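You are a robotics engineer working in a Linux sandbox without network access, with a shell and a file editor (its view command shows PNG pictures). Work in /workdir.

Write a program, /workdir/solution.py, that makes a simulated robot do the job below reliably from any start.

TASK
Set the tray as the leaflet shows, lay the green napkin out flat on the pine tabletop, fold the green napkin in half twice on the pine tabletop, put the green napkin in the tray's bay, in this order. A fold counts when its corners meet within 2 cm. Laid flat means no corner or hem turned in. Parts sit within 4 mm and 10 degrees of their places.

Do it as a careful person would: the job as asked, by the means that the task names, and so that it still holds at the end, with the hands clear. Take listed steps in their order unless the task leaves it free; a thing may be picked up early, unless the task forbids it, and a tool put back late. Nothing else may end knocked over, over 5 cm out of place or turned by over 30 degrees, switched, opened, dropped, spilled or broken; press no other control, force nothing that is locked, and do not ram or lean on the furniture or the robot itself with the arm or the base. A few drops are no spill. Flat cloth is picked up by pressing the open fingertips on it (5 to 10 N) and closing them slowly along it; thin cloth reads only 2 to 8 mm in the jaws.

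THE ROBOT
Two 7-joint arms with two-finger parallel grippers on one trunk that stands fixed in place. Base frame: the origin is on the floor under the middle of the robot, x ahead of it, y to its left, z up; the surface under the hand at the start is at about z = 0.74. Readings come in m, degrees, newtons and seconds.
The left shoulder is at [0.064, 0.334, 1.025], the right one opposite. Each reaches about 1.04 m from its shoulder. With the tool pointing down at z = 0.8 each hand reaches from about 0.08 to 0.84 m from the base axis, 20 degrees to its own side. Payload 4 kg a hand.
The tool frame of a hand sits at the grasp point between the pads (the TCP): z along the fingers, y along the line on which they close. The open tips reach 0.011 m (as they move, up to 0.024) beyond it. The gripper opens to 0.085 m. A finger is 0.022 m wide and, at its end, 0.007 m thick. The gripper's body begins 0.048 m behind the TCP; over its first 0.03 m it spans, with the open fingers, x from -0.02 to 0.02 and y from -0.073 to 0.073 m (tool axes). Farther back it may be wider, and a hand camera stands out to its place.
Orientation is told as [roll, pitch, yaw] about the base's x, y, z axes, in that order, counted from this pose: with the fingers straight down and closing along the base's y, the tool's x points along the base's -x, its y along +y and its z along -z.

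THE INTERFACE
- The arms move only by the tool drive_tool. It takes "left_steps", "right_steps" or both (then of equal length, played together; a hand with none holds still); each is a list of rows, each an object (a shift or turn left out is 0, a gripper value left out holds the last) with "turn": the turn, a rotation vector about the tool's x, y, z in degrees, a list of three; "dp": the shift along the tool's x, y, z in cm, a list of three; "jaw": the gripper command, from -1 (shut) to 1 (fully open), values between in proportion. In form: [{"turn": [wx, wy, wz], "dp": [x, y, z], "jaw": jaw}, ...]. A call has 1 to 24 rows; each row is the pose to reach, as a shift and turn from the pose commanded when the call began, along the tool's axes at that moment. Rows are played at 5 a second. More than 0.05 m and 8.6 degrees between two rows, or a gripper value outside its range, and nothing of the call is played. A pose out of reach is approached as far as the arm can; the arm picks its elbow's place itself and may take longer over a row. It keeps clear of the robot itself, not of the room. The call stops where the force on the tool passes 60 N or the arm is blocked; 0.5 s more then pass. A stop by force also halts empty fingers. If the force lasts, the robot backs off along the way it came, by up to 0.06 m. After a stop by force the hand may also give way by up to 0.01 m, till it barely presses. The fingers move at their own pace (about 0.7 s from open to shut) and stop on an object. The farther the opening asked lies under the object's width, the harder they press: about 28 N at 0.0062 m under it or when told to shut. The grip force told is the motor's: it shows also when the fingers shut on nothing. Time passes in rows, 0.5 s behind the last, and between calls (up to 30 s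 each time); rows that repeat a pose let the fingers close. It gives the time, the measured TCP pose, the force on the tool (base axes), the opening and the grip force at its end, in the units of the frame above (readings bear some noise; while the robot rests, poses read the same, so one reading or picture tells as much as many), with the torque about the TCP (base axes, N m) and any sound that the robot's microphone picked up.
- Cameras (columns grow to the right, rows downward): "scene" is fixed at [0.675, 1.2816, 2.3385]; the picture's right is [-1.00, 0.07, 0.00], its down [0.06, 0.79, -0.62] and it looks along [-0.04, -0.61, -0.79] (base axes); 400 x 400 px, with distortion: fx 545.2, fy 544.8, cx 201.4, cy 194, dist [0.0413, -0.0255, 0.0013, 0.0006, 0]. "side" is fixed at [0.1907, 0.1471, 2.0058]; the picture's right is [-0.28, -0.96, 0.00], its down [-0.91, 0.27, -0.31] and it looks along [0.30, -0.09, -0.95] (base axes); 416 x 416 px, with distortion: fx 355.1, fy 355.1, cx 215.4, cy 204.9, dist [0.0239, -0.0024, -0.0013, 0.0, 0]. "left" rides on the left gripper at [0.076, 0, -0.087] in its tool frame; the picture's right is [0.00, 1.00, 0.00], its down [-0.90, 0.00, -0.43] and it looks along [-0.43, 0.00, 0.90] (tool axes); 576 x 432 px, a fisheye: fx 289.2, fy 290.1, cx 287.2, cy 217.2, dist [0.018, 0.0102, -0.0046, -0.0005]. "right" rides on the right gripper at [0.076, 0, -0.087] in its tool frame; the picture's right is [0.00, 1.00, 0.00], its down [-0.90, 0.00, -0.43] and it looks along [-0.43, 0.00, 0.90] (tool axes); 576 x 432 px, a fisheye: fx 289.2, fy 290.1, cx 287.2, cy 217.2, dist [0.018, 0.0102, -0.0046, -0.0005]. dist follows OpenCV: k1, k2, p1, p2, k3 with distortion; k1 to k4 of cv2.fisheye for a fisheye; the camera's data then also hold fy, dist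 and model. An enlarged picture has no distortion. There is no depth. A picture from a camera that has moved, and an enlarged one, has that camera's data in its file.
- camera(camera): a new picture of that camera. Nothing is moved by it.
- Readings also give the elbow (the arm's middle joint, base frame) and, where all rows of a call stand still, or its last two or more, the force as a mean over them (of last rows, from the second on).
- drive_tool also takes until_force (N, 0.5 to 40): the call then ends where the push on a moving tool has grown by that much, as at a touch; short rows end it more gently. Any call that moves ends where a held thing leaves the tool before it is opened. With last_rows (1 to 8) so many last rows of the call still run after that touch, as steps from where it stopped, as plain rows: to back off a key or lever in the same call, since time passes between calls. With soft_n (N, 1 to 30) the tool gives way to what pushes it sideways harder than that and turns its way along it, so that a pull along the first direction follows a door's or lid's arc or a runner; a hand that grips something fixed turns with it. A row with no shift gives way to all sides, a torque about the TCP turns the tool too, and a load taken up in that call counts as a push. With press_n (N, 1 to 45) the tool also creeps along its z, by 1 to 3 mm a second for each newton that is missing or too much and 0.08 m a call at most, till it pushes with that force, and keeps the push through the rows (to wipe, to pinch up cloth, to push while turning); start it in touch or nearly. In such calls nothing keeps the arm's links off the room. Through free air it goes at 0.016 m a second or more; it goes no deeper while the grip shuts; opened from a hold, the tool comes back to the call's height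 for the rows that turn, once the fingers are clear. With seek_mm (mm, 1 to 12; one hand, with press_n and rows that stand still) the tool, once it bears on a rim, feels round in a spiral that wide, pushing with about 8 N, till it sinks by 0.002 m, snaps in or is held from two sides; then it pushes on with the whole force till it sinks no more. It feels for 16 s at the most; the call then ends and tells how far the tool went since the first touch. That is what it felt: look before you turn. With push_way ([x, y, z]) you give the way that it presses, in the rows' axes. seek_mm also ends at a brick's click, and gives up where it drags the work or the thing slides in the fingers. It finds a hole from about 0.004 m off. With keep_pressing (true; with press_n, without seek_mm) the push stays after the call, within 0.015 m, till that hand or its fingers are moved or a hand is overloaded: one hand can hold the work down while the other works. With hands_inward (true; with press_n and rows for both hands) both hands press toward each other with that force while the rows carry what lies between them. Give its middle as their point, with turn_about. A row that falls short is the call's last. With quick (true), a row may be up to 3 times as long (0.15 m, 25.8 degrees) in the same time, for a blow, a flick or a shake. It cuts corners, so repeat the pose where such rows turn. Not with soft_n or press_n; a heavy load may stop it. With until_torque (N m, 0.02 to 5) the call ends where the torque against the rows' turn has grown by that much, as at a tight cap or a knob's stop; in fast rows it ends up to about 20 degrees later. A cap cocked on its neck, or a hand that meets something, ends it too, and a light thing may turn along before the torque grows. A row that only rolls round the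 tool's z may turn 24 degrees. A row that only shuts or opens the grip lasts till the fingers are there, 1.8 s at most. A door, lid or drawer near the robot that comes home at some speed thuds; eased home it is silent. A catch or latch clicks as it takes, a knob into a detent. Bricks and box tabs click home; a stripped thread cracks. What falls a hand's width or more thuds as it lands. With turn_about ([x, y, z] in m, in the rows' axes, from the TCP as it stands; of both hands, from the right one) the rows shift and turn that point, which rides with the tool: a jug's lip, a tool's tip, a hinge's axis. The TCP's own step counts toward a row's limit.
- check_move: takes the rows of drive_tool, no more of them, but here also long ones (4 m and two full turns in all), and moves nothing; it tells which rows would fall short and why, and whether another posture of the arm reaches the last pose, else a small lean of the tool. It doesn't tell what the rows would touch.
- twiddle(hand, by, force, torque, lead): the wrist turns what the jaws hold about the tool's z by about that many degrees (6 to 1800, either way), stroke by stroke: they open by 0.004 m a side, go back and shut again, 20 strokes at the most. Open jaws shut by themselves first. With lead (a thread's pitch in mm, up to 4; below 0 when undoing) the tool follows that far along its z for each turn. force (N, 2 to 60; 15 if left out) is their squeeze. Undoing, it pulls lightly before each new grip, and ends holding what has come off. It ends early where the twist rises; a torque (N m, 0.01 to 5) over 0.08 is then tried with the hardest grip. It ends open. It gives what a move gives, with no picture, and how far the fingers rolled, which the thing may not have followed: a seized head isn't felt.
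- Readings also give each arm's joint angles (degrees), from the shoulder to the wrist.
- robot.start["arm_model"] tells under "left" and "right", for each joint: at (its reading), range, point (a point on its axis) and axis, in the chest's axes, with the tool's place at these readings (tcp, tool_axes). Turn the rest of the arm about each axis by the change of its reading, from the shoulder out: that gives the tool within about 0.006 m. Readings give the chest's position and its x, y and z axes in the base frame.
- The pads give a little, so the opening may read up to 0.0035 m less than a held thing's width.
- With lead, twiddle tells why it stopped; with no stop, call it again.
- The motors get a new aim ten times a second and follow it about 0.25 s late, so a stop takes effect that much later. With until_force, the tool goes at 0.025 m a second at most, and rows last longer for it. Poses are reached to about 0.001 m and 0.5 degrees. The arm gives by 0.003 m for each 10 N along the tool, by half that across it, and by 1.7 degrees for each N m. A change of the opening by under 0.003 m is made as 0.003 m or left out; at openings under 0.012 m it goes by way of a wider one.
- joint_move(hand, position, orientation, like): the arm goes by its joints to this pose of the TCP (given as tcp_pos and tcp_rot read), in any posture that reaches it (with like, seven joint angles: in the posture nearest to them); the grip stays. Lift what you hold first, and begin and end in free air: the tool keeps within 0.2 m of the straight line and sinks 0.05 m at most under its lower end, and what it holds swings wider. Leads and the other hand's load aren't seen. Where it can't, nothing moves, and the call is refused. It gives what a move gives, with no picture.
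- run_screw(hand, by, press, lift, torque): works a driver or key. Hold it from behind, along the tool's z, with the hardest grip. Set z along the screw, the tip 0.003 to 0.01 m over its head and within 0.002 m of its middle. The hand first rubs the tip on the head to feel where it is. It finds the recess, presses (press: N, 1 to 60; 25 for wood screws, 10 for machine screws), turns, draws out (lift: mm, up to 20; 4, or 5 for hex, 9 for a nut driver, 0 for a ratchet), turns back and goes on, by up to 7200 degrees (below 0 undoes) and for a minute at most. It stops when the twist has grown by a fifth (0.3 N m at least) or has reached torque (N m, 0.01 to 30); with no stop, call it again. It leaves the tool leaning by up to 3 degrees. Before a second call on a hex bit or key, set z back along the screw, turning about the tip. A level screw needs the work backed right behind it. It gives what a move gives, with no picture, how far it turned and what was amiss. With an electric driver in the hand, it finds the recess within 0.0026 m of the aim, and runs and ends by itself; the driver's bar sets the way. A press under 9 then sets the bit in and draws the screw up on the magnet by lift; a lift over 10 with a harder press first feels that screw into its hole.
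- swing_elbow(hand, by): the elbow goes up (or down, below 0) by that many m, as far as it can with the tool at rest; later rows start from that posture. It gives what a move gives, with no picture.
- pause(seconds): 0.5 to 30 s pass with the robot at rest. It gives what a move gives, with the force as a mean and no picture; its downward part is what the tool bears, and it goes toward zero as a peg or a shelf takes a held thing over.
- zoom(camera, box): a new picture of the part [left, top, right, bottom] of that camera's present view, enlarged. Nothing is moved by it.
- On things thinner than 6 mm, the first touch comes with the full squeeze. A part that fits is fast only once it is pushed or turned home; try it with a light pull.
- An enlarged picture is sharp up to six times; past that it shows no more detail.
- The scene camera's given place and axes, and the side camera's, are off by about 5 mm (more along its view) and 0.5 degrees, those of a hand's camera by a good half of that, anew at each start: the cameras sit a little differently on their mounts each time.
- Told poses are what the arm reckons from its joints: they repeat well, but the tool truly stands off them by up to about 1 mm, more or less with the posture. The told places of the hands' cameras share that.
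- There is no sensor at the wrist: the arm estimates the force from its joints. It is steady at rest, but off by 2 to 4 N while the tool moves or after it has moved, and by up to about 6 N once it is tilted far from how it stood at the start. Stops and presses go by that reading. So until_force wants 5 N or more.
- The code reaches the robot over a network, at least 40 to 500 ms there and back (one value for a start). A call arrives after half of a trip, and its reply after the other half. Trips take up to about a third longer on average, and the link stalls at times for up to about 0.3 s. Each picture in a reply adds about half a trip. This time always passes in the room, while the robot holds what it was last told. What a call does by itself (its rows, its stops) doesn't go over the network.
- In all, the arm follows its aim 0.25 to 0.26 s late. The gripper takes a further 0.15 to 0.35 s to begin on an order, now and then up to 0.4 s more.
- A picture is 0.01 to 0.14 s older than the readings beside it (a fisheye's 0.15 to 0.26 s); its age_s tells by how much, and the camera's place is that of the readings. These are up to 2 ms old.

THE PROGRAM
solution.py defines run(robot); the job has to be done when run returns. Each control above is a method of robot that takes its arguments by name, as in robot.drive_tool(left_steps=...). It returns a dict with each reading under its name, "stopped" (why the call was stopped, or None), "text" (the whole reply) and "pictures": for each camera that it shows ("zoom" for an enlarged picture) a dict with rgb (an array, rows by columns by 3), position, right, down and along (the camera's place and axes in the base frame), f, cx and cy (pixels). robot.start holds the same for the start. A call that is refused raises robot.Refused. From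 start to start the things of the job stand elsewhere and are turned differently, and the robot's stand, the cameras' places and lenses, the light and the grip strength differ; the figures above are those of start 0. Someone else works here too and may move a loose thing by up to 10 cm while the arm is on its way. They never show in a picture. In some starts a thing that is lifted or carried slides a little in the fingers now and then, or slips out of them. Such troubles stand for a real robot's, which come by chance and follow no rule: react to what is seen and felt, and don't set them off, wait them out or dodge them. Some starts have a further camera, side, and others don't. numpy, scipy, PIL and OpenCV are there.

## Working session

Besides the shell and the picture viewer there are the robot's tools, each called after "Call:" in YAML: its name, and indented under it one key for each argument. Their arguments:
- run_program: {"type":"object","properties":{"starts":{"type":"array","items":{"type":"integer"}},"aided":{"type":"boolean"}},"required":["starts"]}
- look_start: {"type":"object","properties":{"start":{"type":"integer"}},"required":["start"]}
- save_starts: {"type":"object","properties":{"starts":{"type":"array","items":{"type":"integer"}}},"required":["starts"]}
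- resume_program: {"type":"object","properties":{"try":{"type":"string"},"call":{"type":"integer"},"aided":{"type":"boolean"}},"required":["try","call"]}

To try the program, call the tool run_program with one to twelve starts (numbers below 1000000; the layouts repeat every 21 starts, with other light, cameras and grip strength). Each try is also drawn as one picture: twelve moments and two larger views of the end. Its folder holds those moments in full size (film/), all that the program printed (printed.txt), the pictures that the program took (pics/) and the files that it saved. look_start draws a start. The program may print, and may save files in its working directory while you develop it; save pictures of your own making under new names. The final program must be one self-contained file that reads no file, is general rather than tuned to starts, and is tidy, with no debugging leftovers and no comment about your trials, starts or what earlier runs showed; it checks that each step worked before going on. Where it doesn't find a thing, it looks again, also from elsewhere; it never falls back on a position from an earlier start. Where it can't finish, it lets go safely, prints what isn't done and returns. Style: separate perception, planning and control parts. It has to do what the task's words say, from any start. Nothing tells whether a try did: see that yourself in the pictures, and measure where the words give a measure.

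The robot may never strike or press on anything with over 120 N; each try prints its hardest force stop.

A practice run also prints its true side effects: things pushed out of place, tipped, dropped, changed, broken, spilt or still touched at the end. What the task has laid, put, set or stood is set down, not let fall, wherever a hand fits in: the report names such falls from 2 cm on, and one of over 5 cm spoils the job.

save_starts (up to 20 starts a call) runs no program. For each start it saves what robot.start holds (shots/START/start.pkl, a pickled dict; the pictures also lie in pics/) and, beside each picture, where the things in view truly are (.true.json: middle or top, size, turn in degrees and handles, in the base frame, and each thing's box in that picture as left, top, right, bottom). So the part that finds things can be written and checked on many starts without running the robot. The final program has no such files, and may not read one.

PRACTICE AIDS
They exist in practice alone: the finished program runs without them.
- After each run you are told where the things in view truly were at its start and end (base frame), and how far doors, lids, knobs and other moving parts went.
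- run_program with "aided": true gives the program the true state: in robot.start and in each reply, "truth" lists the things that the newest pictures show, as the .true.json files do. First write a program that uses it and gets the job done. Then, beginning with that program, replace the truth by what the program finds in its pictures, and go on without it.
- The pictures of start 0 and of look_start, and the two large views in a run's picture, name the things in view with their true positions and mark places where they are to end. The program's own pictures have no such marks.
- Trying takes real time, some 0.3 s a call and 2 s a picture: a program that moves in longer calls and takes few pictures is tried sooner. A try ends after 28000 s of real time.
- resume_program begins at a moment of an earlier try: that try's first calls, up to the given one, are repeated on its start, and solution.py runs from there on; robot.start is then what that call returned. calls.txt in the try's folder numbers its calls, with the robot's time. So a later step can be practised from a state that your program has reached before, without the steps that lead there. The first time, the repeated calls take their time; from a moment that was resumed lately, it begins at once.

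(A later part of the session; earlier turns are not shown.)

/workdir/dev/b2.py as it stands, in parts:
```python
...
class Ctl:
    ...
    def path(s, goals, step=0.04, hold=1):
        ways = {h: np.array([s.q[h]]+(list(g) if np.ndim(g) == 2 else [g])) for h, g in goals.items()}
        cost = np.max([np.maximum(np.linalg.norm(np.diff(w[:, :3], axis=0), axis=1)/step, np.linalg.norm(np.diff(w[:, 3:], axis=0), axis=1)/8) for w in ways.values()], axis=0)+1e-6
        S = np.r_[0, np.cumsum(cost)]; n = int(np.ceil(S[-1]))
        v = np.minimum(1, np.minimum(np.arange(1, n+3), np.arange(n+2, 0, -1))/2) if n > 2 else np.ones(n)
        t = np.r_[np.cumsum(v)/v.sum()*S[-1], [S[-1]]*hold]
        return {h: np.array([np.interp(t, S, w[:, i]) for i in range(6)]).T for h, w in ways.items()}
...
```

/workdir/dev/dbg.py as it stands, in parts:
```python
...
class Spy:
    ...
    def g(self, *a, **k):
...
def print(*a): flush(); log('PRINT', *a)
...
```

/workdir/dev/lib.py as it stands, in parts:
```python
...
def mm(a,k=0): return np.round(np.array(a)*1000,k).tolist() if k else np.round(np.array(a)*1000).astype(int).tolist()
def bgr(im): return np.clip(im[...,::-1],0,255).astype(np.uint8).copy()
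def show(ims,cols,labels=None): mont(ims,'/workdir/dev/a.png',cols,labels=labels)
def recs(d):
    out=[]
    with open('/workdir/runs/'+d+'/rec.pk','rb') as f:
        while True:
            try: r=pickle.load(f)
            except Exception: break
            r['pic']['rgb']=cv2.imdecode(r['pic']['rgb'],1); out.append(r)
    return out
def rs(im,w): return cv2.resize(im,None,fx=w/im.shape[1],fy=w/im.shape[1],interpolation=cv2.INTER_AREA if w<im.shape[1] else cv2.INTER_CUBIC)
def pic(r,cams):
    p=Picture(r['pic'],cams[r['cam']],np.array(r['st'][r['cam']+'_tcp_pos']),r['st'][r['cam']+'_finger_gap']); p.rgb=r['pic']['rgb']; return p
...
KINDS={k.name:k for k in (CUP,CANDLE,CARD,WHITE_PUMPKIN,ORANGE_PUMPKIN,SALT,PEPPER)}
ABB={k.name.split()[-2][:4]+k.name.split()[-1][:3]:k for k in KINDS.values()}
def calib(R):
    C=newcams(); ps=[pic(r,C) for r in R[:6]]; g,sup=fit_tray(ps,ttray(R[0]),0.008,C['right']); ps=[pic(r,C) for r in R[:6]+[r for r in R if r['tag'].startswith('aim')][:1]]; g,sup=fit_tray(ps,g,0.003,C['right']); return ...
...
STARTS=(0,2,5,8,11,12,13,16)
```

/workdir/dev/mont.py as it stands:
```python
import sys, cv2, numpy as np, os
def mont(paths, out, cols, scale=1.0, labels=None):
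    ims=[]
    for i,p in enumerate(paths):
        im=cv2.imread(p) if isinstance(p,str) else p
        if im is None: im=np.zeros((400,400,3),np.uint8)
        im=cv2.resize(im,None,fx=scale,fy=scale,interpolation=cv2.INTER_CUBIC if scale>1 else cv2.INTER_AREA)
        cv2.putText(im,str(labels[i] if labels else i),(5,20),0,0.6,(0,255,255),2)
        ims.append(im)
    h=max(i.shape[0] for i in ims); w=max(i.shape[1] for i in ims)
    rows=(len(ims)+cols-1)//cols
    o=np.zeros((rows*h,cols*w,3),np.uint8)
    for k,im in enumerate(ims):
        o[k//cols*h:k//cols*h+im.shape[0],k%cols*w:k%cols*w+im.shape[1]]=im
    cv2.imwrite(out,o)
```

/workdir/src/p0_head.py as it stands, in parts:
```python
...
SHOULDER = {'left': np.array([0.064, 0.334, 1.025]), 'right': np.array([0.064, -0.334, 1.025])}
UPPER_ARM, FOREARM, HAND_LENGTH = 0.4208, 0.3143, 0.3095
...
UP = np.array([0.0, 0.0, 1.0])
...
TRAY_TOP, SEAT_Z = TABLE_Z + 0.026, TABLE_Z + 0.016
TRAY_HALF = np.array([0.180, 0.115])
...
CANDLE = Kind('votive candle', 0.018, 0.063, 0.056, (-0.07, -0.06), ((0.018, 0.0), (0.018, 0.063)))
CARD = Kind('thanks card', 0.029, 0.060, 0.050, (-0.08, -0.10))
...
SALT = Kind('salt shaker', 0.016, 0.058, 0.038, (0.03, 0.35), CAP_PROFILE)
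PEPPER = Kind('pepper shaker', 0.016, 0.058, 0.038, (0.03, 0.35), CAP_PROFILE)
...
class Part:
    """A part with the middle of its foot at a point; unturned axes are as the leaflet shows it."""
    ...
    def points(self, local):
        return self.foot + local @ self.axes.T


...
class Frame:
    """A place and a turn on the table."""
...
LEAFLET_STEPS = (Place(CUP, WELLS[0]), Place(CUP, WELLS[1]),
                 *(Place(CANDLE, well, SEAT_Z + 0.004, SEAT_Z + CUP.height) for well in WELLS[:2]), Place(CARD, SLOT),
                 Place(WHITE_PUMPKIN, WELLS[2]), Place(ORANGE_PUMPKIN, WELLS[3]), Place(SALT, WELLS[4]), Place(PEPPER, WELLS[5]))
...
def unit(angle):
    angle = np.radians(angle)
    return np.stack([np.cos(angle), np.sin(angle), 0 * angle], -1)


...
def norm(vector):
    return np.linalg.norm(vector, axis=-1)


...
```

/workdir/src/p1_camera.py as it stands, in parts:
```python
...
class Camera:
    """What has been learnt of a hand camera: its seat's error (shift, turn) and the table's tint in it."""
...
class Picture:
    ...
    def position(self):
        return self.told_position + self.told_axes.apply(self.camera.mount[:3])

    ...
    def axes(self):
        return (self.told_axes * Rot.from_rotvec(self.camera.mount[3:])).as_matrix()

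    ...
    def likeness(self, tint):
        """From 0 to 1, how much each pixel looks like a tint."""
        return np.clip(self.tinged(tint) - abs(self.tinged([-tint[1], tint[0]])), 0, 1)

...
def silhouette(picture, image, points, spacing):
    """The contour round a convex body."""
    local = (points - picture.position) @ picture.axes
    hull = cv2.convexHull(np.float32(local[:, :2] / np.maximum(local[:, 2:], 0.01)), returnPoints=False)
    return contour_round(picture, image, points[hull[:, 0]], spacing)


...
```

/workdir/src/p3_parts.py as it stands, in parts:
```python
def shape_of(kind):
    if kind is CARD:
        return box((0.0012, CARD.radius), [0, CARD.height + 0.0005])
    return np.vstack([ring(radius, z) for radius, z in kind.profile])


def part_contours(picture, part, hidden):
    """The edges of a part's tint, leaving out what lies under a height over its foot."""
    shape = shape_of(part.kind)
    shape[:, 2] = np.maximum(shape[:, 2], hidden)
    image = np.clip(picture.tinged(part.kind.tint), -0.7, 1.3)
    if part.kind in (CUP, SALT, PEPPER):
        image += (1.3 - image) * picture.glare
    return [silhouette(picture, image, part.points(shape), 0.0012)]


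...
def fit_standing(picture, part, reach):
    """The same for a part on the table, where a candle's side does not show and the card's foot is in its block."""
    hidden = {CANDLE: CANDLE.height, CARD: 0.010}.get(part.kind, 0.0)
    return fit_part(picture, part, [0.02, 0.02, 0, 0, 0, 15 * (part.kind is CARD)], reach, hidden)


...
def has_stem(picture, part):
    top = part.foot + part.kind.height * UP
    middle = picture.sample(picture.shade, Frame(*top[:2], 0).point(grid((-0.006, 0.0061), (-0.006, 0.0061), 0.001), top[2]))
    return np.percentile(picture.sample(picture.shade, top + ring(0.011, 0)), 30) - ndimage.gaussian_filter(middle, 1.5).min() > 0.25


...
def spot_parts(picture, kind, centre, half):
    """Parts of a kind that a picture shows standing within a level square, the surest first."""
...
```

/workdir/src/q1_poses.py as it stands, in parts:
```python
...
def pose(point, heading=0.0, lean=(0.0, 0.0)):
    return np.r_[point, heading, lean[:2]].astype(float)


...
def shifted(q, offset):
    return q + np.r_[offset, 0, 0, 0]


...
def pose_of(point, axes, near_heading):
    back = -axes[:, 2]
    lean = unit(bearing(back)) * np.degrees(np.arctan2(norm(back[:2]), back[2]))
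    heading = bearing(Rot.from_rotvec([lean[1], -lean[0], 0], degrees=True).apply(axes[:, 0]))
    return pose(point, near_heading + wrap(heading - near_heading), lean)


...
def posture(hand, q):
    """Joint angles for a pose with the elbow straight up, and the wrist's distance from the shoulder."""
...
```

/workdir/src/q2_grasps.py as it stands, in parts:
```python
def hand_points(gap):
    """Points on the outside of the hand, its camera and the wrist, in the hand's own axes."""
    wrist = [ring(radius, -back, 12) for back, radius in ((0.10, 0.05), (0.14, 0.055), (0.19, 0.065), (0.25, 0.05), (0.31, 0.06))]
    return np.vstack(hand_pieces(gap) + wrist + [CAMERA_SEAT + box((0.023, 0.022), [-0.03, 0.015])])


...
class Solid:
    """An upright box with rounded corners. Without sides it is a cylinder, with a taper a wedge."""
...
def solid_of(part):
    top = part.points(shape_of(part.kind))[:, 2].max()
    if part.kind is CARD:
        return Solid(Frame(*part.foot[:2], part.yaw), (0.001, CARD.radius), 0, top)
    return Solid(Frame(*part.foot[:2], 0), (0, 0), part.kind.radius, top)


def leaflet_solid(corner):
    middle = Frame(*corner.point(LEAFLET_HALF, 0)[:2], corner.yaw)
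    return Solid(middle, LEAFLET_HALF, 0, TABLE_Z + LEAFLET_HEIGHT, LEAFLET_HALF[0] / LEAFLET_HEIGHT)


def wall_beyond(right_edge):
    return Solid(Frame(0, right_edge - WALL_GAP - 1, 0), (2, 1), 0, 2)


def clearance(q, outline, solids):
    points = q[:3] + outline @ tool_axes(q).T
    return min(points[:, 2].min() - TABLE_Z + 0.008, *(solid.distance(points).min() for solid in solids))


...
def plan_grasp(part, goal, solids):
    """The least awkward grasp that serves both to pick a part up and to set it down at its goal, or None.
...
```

Call:
run_program:
  starts: [212,221]
  aided: true

```text
start 212: the program ran to its end; ended at 332 s after 171 calls; force stops 0; side effects: none; picture: runs/029_start212/film.png
truly, at the start (base frame, m): copper cup middle [0.647, -0.184, 0.76], turned 45.0 degrees; copper cup middle [0.679, -0.368, 0.76], turned 62.0 degrees; salt shaker middle [0.57, -0.277, 0.769], turned -19.0 degrees; pepper shaker middle [0.683, -0.275, 0.769], turned 87.0 degrees; mini white pumpkin middle [0.494, -0.308, 0.76], turned -145.0 degrees; mini orange pumpkin middle [0.513, -0.183, 0.761], turned -105.0 degrees; thanks card middle [0.868, -0.248, 0.776], turned -101.0 degrees; votive candle middle [0.728, -0.221, 0.774], turned -90.0 degrees; votive candle middle [0.491, -0.39, 0.774], turned -114.0 degrees; green napkin middle [0.645, 0.318, 0.74], its own corners [[0.477, 0.512, 0.741], [0.455, 0.16, 0.741], [0.805, 0.132, 0.741], [0.827, 0.484, 0.741]], 100% lying open; pine tabletop top [0.74, 0.15, 0.74], turned -90.0 degrees; tray's bay top [0.584, -0.02, 0.748], turned -90.0 degrees; guest tray middle [0.645, -0.02, 0.753], turned -90.0 degrees
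truly, at the end (base frame, m): copper cup middle [0.783, 0.054, 0.776], turned 45.0 degrees; copper cup middle [0.784, -0.094, 0.776], turned 62.0 degrees; salt shaker middle [0.57, -0.277, 0.769], turned -19.0 degrees; pepper shaker middle [0.683, -0.275, 0.769], turned 87.0 degrees; mini white pumpkin middle [0.725, 0.008, 0.776], turned -90.0 degrees; mini orange pumpkin middle [0.725, -0.048, 0.777], turned -90.0 degrees; thanks card middle [0.787, -0.02, 0.786], turned -90.0 degrees; votive candle middle [0.783, -0.094, 0.794], turned -90.0 degrees; votive candle middle [0.783, 0.054, 0.794], turned -53.0 degrees; green napkin middle [0.645, 0.318, 0.74], its own corners [[0.477, 0.512, 0.741], [0.455, 0.16, 0.741], [0.805, 0.132, 0.741], [0.827, 0.484, 0.741]], 100% lying open; pine tabletop top [0.74, 0.15, 0.74], turned -90.0 degrees; tray's bay top [0.584, -0.02, 0.748], turned -90.0 degrees; guest tray middle [0.645, -0.02, 0.753], turned -90.0 degrees; card block middle [0.868, -0.248, 0.748], turned -101.0 degrees

start 221: the program ran to its end; ended at 213 s after 106 calls; force stops 0; side effects: none; picture: runs/029_start221/film.png
truly, at the start (base frame, m): copper cup middle [0.535, -0.532, 0.76], turned -39.0 degrees; copper cup middle [0.641, -0.358, 0.76], turned -1.0 degrees; salt shaker middle [0.421, -0.343, 0.769], turned -52.0 degrees; pepper shaker middle [0.4, -0.451, 0.769], turned -128.0 degrees; mini white pumpkin middle [0.751, -0.452, 0.76], turned 46.0 degrees; mini orange pumpkin middle [0.506, -0.343, 0.761], turned -93.0 degrees; thanks card middle [0.841, -0.331, 0.776], turned -127.0 degrees; votive candle middle [0.58, -0.35, 0.774], turned -103.0 degrees; votive candle middle [0.644, -0.45, 0.774],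 turned 24.0 degrees; green napkin middle [0.579, 0.159, 0.74], its own corners [[0.397, 0.34, 0.741], [0.402, -0.013, 0.741], [0.752, -0.015, 0.741], [0.748, 0.338, 0.741]], 100% lying open; pine tabletop top [0.69, 0.0, 0.74], turned -90.0 degrees; tray's bay top [0.534, -0.17, 0.748], turned -90.0 degrees; guest tray middle [0.595, -0.17, 0.753], turned -90.0 degrees
truly, at the end (base frame, m): copper cup middle [0.733, -0.096, 0.776], turned -38.0 degrees; copper cup middle [0.733, -0.244, 0.776], turned 0.0 degrees; salt shaker middle [0.421, -0.343, 0.769], turned -52.0 degrees; pepper shaker middle [0.4, -0.451, 0.769], turned -128.0 degrees; mini white pumpkin middle [0.751, -0.452, 0.76], turned 46.0 degrees; mini orange pumpkin middle [0.506, -0.343, 0.761], turned -93.0 degrees; thanks card middle [0.841, -0.331, 0.776], turned -127.0 degrees; votive candle middle [0.733, -0.097, 0.794], turned -102.0 degrees; votive candle middle [0.644, -0.45, 0.774], turned 24.0 degrees; green napkin middle [0.579, 0.159, 0.74], its own corners [[0.397, 0.34, 0.741], [0.402, -0.013, 0.741], [0.752, -0.015, 0.741], [0.748, 0.338, 0.741]], 100% lying open; pine tabletop top [0.69, 0.0, 0.74], turned -90.0 degrees; tray's bay top [0.534, -0.17, 0.748], turned -90.0 degrees; guest tray middle [0.595, -0.17, 0.753], turned -90.0 degrees; tray leaflet middle [0.899, -0.05, 0.873], turned -90.0 degrees; card block middle [0.841, -0.331, 0.748], turned -127.0 degrees
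```

```bash
cd /workdir; cut -c1-330 runs/029_start212/log.txt; cut -c1-330 runs/029_start221/log.txt
```

```text
  elbow 18 [ 21.  57. -14.  59.  17.  46. -17.]
start 212 tray [643, -19] 0.2 leaf [209, -98] edges [-225, -430] [-2, 3, 2, -7, 3, 1] [-3, 3, -6, -1, 1, -4]
coppcup k7 search thanc7,coppc8,coppc6,pepps10,votic6,oranp7,salts6,votic7,whitp9 look 0.94 [-3, 1, 0] g20/-28/0 pre 1.0 [0, -1] gap 0.0456  T [-1.1, -2.3] 0.1 aim [-0.2, 0.3] -0.0 1.0 [-4, 0, 0] z-0.2 T [-0.5, 1.1] -0.3 seen 0.94 [0, 1] 0 set [-4, 0, 0] OK t96 n44
coppcup k14 look 0.72 [-3, 0, 0] g0/-20/0 pre 0.82 [-1, 0] gap 0.046  T [0.8, 0.3] -0.2 aim [0.2, 0.4] -0.0 0.71 [-4, 1, -1] z-0.2 T [0.3, -0.6] -0.3 seen 1.0 [1, 0] 0 set [-4, 0, 0] OK t132 n63
votican k18 look 1.0 [-3, 1, 0] g-40/-28/60 pre 1.0 [0, 1] gap 0.036  T [-0.3, -1.1] 0.3 aim [-0.2, 0.6] 0.0 1.0 [-3, 0, -1] z-0.4 T [-0.5, 1.2] -0.2 seen 1.0 [0, 0] 0 set [-3, 0, 0] OK t170 n82
votican k22 look 0.69 [-4, 0, 0] g0/-20/0 pre 1.0 [1, 1] gap 0.036  T [0.3, 0.3] 0.2 aim [0.1, 0.4] -0.0 0.99 [-4, 0, -1] z-0.1 T [0.6, -0.3] -0.2 seen 0.8 [0, 1] 0 set [-3, 0, 0] OK t206 n101
thancar k26 look 0.97 [-4, 1, 0, 2] g-8/-28/8 pre 1.0 [1, 1] gap 0.058  T [-0.2, -0.9] 0.0 aim [0.8, -0.1] -0.2 1.0 [-3, 0, 0, 0] z8.6 z9.9 T [-0.4, 1.4] -0.0 aim [-0.3, 0.1] 0.1 1.0 [-3, 0, 0, 0] z-0.1 T [0.2, -0.2] -0.1 seen 0.98 [0, 1] 0 set [-3, 1, 0, 0] OK t247 n125
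whitpum k31 look 0.91 [-3, 1, 0, 0] g-40/-10/54 pre 0.92 [1, 1] gap 0.0392  T [0.4, -0.2] 0.1 aim [-0.0, 0.5] 0.0 0.96 [-4, -1, 0, 0] z0.2 T [0.3, 0.3] 0.2 seen 0.92 [0, 2] -1 set [-3, -1, 0, 0] OK t285 n145
oranpum k36 look 0.8 [-4, 0, 0, 0] g-10/-10/15 pre 0.87 [0, 1] gap 0.0384  T [-0.8, -0.8] -0.3 aim [0.0, 0.9] -0.0 0.8 [-3, 1, 0, 0] z-0.2 T [1.0, 0.5] -0.0 seen 0.76 [-2, -1] -3 set [-3, 1, 0, 0] OK t320 n165
  stop 169 pre saltsha stopped in row 3 (right hand): the arm was blocked; the commanded pose
saltsha k41 look 1.0 [-2, 0, 0]
PRINT Stopped because the right hand fell short of its goal: stopped in row 3 (right hand): the arm was blocked; the commanded pose is now the measured one. Not done: setting the tray.
end t 332.0 cpu 20
  elbow 16 [ -3.  -8. -49. 125.  23.  36. -63.]
  elbow 19 [ 36.  63. -14.  45.  21.  52. -30.]
start 221 tray [594, -169] 0.0 leaf [206, -88] edges [-225, -429] [-2, 2, -2, -5, 9, 5] [3, 1, -1, -1, 0, -3]
  elbow 25 [-50.   7. -37. 138. -23.  -4.  38.]
coppcup k7 search whitp9,thanc8,coppc7,coppc7,votic8,oranp8,pepps9,salts8 look 1.0 [-1, 1, 0] g0/-10/0 pre 0.93 [0, 0] gap 0.0452  T [-0.8, -0.2] 0.1 aim [0.1, 0.3] 0.0 0.95 [-2, 0, 0] z0.2 T [0.3, -0.1] -0.1 seen 1.0 [0, 0] 0 set [-1, 0, 0] OK t100 n46
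coppcup k14 look 0.94 [-1, 1, 0] g0/0/0 pre 1.0 [0, 0] gap 0.046  T [0.0, 0.6] -0.0 aim [0.0, 0.5] -0.0 1.0 [-2, 0, -1] z0.0 T [0.2, -0.8] -0.1 seen 1.0 [0, 1] 0 set [-1, 0, 0] OK t134 n65
votican k18 look 0.77 [-2, 1, 0] g0/-10/0 pre 1.0 [0, 0] gap 0.0355  T [-0.5, -0.4] -0.2 aim [-0.3, 0.1] 0.0 1.0 [-2, 1, 0] z0.2 T [0.1, 0.4] 0.1 seen 1.0 [1, 0] 0 set [-1, 1, 0] OK t168 n84
  elbow 89 [-55.   8. -42. 138. -35.  -4.  50.]
  elbow 94 [ 57.  10.  42. 115.  -5.  46. -13.]
votican k22
PRINT Stopped because no votive candle was found standing on the table. Not done: setting the tray.
end t 212.6 cpu 22
```

```bash
cd /workdir && cat >> dev/lib.py <<'E'
def pic2(r):
    m,t=r['mount'][r['cam']]; return pic(r,{r['cam']:Camera(m,t)})
E
python - <<'E'
import sys; sys.path.insert(0,'/workdir/dev')
from lib import *
R=recs('029_start221'); ims=[]
for k in (7,8,9,22,23,24):
    r=R[k]; p=pic2(r); ims.append(rs(bgr(p.rgb),400))
    c=np.array([.644,-.45,.74]); print(k,[(round(f.support,2),mm(f.foot-c)) for f in spot_parts(p,CANDLE,c,.03)], round(fit_standing(p,Part(CANDLE,c,np.eye(3)),.008).support,2), has_stem(p,Part(CANDLE,c,np.eye(3))))
p=pic2(R[8]); ims.append(rs(cv2.cvtColor(np.uint8(np.clip(p.likeness(CANDLE.tint)*200,0,255)),cv2.COLOR_GRAY2BGR),400))
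R=recs('029_start212'); r=R[41]; print(r['st']['right_joint angles'],r['st']['right_tcp_pos'],r['st']['right_tcp_rot']); ims.append(rs(bgr(r['pic']['rgb']),400))
show(ims,4)
E
tail -5 runs/029_start212/calls.txt; ls runs/029_start212/film
```

```text
7 [(0.53, [-1, 0, 0])] 0.57 False
8 [(0.63, [-2, 1, 0])] 0.63 False
9 [(0.69, [-2, 1, 0])] 0.69 False
22 [(0.55, [-2, 0, 0])] 0.59 False
23 [(0.63, [-2, 1, 0])] 0.63 False
24 [(0.69, [-2, 1, 0])] 0.69 False
[2.5, 19.9, -5.7, 128.7, 10.4, 11.9, -17.4] [0.467, -0.2782, 0.8617] [-2.5, 19.6, 179.5]
167 324.1 s zoom
168 327.6 s drive_tool
169 329.7 s drive_tool
170 330.8 s drive_tool
171 332.0 s drive_tool
00_0s.png
01_22s.png
02_52s.png
03_70s.png
04_88s.png
05_107s.png
06_137s.png
07_165s.png
08_195s.png
09_232s.png
10_289s.png
11_332s.png
```

View /workdir/dev/a.png

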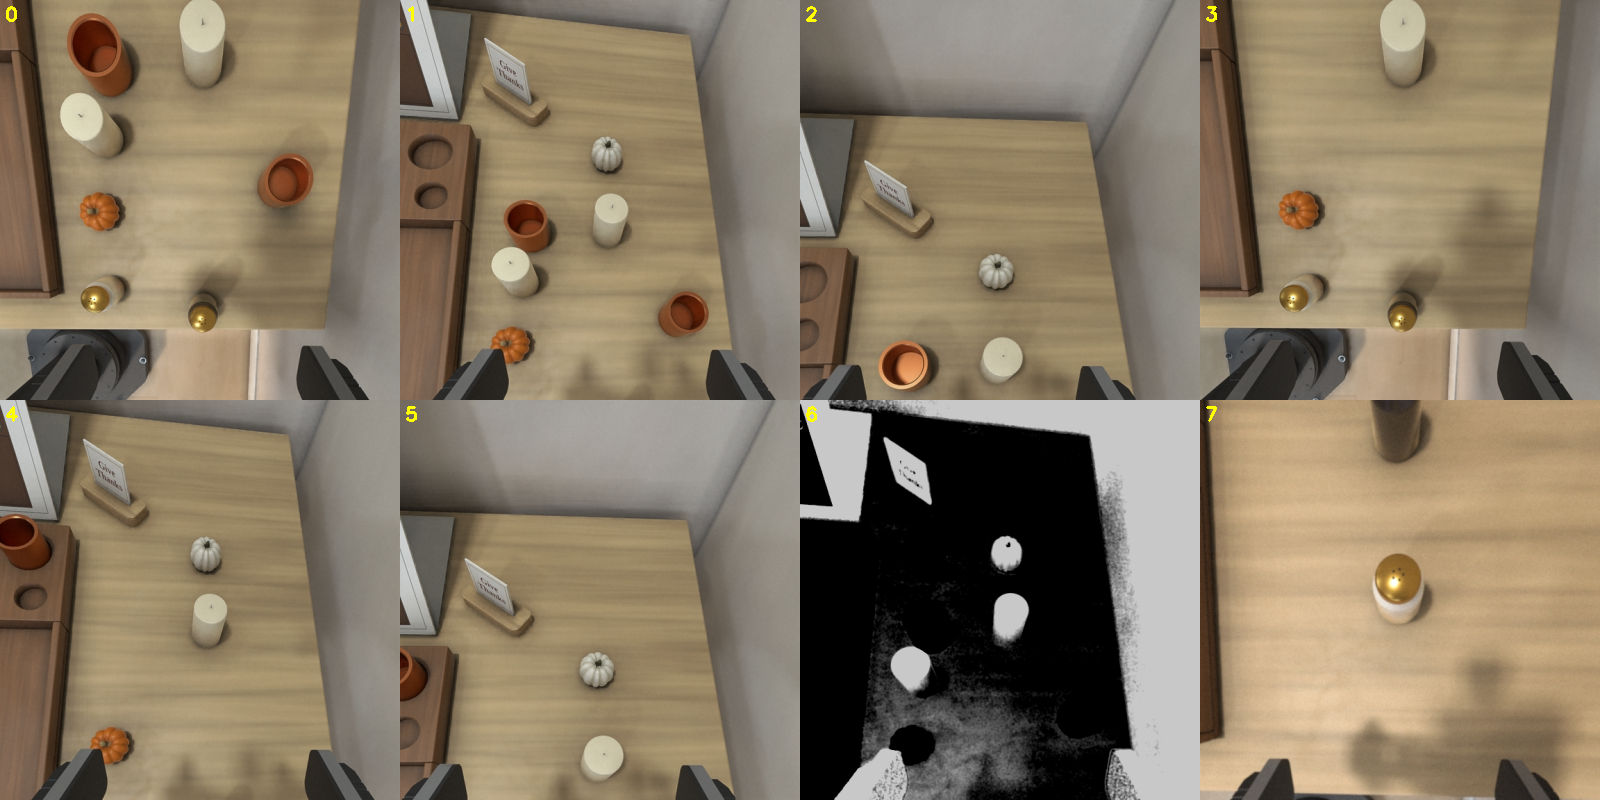

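```bash
cd /workdir && python - <<'E'
import sys; sys.path.insert(0,'/workdir/dev')
from lib import *
tray=Frame(.643,-.019,0); parts=[Part(PEPPER,np.array([.68,-.275,.74]),np.eye(3))]+[p.part(tray) for p in LEAFLET_STEPS[:7]]
S=[Solid(tray,TRAY_HALF,0,TRAY_TOP),leaflet_solid(Frame(.852,-.117,0)),wall_beyond(-.449)]+[solid_of(p) for p in parts]
part=Part(SALT,np.array([.568,-.277,.74]),np.eye(3)); g=plan_grasp(part,LEAFLET_STEPS[7].part(tray),S); print(g); q=g.pose(part); print(posture('right',shifted(q,.055*UP)), clearance(q,hand_points(.085),S))
show([cv2.imread('runs/029_start212/film/11_332s.png')],1)
E
```

```text
Grasp(width=0.032, heading=40, pitch=-20, turn=0)
(array([ -1.8679,  32.2029,   0.    , 109.2808, -30.6055,  26.6384,  67.9708]), 0.43418311318896774) 0.04321505874903497
```

View /workdir/dev/a.png

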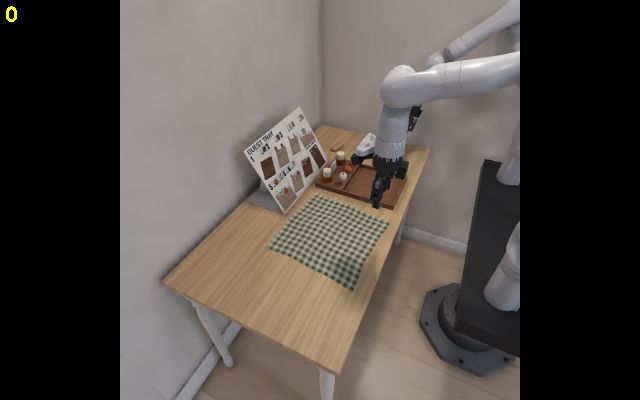

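```bash
cd /workdir && python - <<'E'
import sys; sys.path.insert(0,'/workdir/dev')
from lib import *
TY={0:-.17,2:-.02,5:-.07,8:-.22,11:-.17,12:-.22,13:-.07,16:-.07}
for d,ty in [('027_start%d'%s,TY[s]) for s in (2,5,13,16)]+[('029_start212',-.02)]:
    R=[r for r in recs(d) if r['cam']=='right']; e=np.array([r['st']['right_elbow'][1]-(ty-.48) for r in R]); J=np.array([r['st']['right_joint angles'] for r in R])
    k=np.argsort(e)[:2]; print(d,'elbow-wall',mm(e[k]),J[k].round().astype(int).tolist(),'j3',J[:,2].min(),J[:,2].max(),'min j6',abs(J[:,5]).min())
R=recs('029_start212')
for r in R[31:]: print(r['tag'],np.round(r['st']['right_joint angles']).astype(int).tolist(),mm(r['st']['right_elbow']))
E
```

```text
027_start2 elbow-wall [71, 72] [[-22, 36, -29, 107, 10, 24, 32], [-25, 32, -32, 104, 7, 33, 34]] j3 -42.7 31.5 min j6 8.2
027_start5 elbow-wall [82, 96] [[-32, 36, -28, 106, 14, 24, 20], [-35, 30, -31, 102, 10, 34, 22]] j3 -48.7 18.8 min j6 8.6
027_start13 elbow-wall [108, 122] [[-26, 35, -47, 114, 29, 11, 60], [-20, 42, -24, 86, 21, 45, -11]] j3 -46.9 18.4 min j6 11.2
027_start16 elbow-wall [67, 74] [[-27, 51, -32, 79, 29, 58, 49], [-27, 47, -35, 75, 27, 66, 51]] j3 -42.4 13.2 min j6 21.9
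029_start212 elbow-wall [98, 103] [[-13, 44, -15, 92, 19, 27, -11], [-27, 19, -20, 125, 11, 26, -1]] j3 -20.3 34.7 min j6 2.8
look whitpum [0, 18, -5, 127, 6, 23, -10] [187, -334, 1426]
look whitpum [0, 18, -5, 127, 6, 23, -10] [187, -334, 1426]
pre whitpum [17, 31, 12, 115, 2, 28, -49] [272, -270, 1383]
aim whitpum [26, 65, -5, 38, 7, 67, -16] [404, -165, 1202]
set whitpum [32, 55, 0, 57, 7, 58, -35] [353, -152, 1268]
look oranpum [27, 23, 6, 131, 13, -4, -35] [209, -259, 1412]
look oranpum [27, 23, 6, 131, 13, -4, -35] [209, -259, 1412]
pre oranpum [22, 34, 2, 109, 9, 29, -38] [278, -246, 1375]
aim oranpum [23, 61, -4, 47, 8, 63, -23] [402, -190, 1226]
set oranpum [27, 51, -2, 65, 9, 54, -32] [353, -188, 1291]
look saltsha [2, 20, -6, 129, 10, 12, -17] [202, -329, 1421]
```

```bash
cd /workdir && cat > dev/t11.py <<'E'
import sys; sys.path.insert(0,'/workdir/dev')
from lib import *
X=[];Y=[]
for d in ['027_start%d'%s for s in STARTS]+['029_start212','029_start221']:
    for r in recs(d):
        if r['cam']!='right': continue
        st=r['st']; A=Rot.from_euler('xyz',st['right_tcp_rot'],degrees=True).as_matrix()*[-1,1,-1]; q=pose_of(st['right_tcp_pos'],A,0); J,span=posture('right',q)
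        e=SHOULDER['right']+UPPER_ARM*(unit(J[0])*np.sin(np.radians(J[1]))+UP*np.cos(np.radians(J[1])))
        X.append([1,q[3]-J[0],J[0],q[5],J[4],J[6]]); Y.append(np.r_[(np.array(st['right_elbow'])-e)@unit(J[0]+90),span,J[5]])
X=np.array(X);Y=np.array(Y)
for cols in ([0,1],[0,1,2],[0,1,2,3],[0,1,2,3,4]):
    c=np.linalg.lstsq(X[:,cols],Y[:,0]*1000,rcond=None)[0]; res=Y[:,0]*1000-X[:,cols]@c; print(cols,c.round(2),res.std().round(1),np.percentile(res,[0,1,5,95,99,100]).round())
for lo in range(-140,100,20):
    m=(X[:,1]>=lo)&(X[:,1]<lo+20)
    if m.any(): print(lo,m.sum(),np.percentile(Y[m,0]*1000,[0,50,100]).round(),end=' | ')
E
python dev/t11.py
```

```text
[0, 1] [-19.45  -0.64] 31.0 [-66. -56. -48.  56.  72. 112.]
[0, 1, 2] [-16.28  -0.9   -0.85] 28.2 [-56. -54. -45.  51.  64. 117.]
[0, 1, 2, 3] [-15.86  -0.82  -0.75   0.7 ] 28.1 [-56. -52. -44.  51.  66. 119.]
[0, 1, 2, 3, 4] [-15.89  -0.82  -0.82   0.32   0.28] 27.9 [-58. -54. -44.  51.  66. 123.]
-140 2 [90. 94. 98.] | -120 8 [25. 35. 92.] | -100 4 [-25.  23.  91.] | -80 8 [-29.  27.  76.] | -60 18 [-44.  34.  82.] | -40 76 [-50. -11.  76.] | -20 142 [-72. -14. 102.] | 0 95 [-71. -23.  46.] | 20 46 [-98. -25.  39.] | 40 22 [-88. -41.  18.] | 60 4 [-101.  -72.  -43.] | 80 9 [-132. -119.  -12.] | 
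```

```bash
cd /workdir && python - <<'E'
p='src/p3_parts.py'; s=open(p).read()
s=s.replace('''    shape = shape_of(part.kind)
    shape[:, 2] = np.maximum(shape[:, 2], hidden)
''','')
s=s.replace('''    return [silhouette(picture, image, part.points(shape), 0.0012)]
''','''    outline = silhouette(picture, image, part.points(shape_of(part.kind)), 0.0012)
    shown = (outline.points - part.foot) @ part.axes[:, 2] > hidden - 0.0005
    return [replace(outline, points=outline.points[shown], across=outline.across[shown])]
''')
s=s.replace("{CANDLE: CANDLE.height, CARD: 0.010}","{CANDLE: 0.045, CARD: 0.010}").replace("where a candle's side does not show","where a candle's side takes the table's tint")
open(p,'w').write(s)
E
cat > dev/t8.py <<'E'
import sys,time; sys.path.insert(0,'/workdir/dev')
from lib import *
from collections import defaultdict
D=defaultdict(list); F=defaultdict(list)
ks=[ABB[k] for k in sys.argv[2].split(',')] if len(sys.argv)>2 else list(KINDS.values())[:-1]
for d in sum([sorted(glob.glob('/workdir/runs/'+g)) for g in sys.argv[1].split(',')],[]):
    d=os.path.basename(d); R=recs(d); C=calib(R)[0] if 'mount' not in R[0] else None
    for i,r in enumerate(R):
        st=r['tag'].split()[0]
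        if st not in ('search','look','pre'): continue
        p=pic(r,C) if C else pic2(r); v=p.axes@np.r_[(np.array([288,288])-p.centre)/p.focal,1]; c=p.position+v*(.77-p.position[2])/v[2]; c[2]=.74
        half={'search':.135,'look':.07,'pre':.03}[st]
        for k in ks:
            names=[k.name]+(['pepper shaker'] if k is SALT else []); tr=[o for o in r['truth'] if o['name'] in names]; hit=set()
            for f in spot_parts(p,k,c,half):
                e=[norm(np.array(o['centre'][:2])-f.foot[:2]) for o in tr]
                if e and min(e)<0.009: hit.add(np.argmin(e)); D[st,k.name].append((f.support,min(e)*1000))
                elif f.support>0.4:
                    o=min([o for o in r['truth'] if 'centre' in o],key=lambda o:norm(np.array(o['centre'][:2])-f.foot[:2]),default=None)
                    F[k.name].append((round(f.support,2),o['name'].split()[-1][:5] if o and norm(np.array(o['centre'][:2])-f.foot[:2])<.04 else (d[9:],i)))
            for j,o in enumerate(tr):
                if j not in hit and o['foot_top_z'][0]<.75 and abs(np.array(o['centre'][:2])-c[:2]).max()<half*.7: print('miss',d,i,r['tag'],o['name'])
for k,v in sorted(D.items()): v=np.array(v); print(k,len(v),np.percentile(v[:,0],[0,10,50]).round(2),np.percentile(v[:,1],[50,100]).round(1))
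for k,v in sorted(F.items()): print('FALSE',k,sorted(v,key=lambda a:-a[0])[:10])
E
time python dev/t8.py '029_*,027_start[0258]'
```

```text
miss 027_start8 29 pre thancar thanks card
('look', 'copper cup') 12 [0.72 0.94 1.  ] [1.3 2.9]
('look', 'mini orange pumpkin') 9 [0.36 0.36 0.78] [1.4 3.7]
('look', 'mini white pumpkin') 6 [0.85 0.86 0.9 ] [1.7 3. ]
('look', 'salt shaker') 13 [0.04 0.64 1.  ] [1.3 4.1]
('look', 'thanks card') 5 [0.95 0.97 1.  ] [2.  3.1]
('look', 'votive candle') 13 [0.95 1.   1.  ] [2.2 4.4]
('pre', 'copper cup') 13 [0.82 0.83 0.93] [1.6 3.4]
('pre', 'mini orange pumpkin') 5 [0.87 0.88 0.91] [1.5 3.4]
('pre', 'mini white pumpkin') 5 [0.86 0.87 0.88] [1.5 3.3]
('pre', 'salt shaker') 8 [1. 1. 1.] [1.9 3.2]
('pre', 'thanks card') 4 [1. 1. 1.] [2.3 3.8]
('pre', 'votive candle') 12 [0.67 0.9  1.  ] [1.8 3.3]
('search', 'copper cup') 11 [0.24 0.31 0.77] [1.9 7.1]
('search', 'mini orange pumpkin') 4 [0.65 0.68 0.81] [1.4 3.6]
('search', 'mini white pumpkin') 5 [0.97 0.97 0.98] [2.4 3.6]
('search', 'salt shaker') 9 [0.61 0.65 0.94] [2.2 3.3]
('search', 'thanks card') 4 [1. 1. 1.] [1.9 3.2]
('search', 'votive candle') 9 [0.32 0.81 0.98] [2.5 3.5]
FALSE copper cup [(0.59, 'cup')]
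FALSE mini orange pumpkin [(0.72, 'cup'), (0.69, 'cup'), (0.69, 'cup'), (0.63, 'cup'), (0.62, 'cup'), (0.59, 'cup'), (0.58, 'cup'), (0.56, 'cup'), (0.47, 'cup'), (0.47, 'cup')]
FALSE salt shaker [(0.61, 'pumpk'), (0.59, 'pumpk'), (0.56, 'pumpk'), (0.54, 'pumpk'), (0.54, 'pumpk'), (0.49, 'pumpk'), (0.45, 'pumpk'), (0.45, 'pumpk'), (0.45, 'pumpk'), (0.44, 'pumpk')]
FALSE thanks card [(0.77, ('221', 29)), (0.74, ('221', 28)), (0.73, 'cup'), (0.72, ('221', 28)), (0.72, ('221', 29)), (0.71, ('221', 28)), (0.69, 'pumpk'), (0.68, ('221', 29)), (0.67, ('221', 29)), (0.66, 'card')]
FALSE votive candle [(0.72, 'candl'), (0.72, ('221', 29)), (0.68, 'cup'), (0.44, 'card'), (0.44, 'card'), (0.42, 'card'), (0.42, 'card'), (0.42, 'card'), (0.4, 'card'), (0.4, 'card')]
real	1m3.883s
user	1m3.564s
sys	0m0.382s
```

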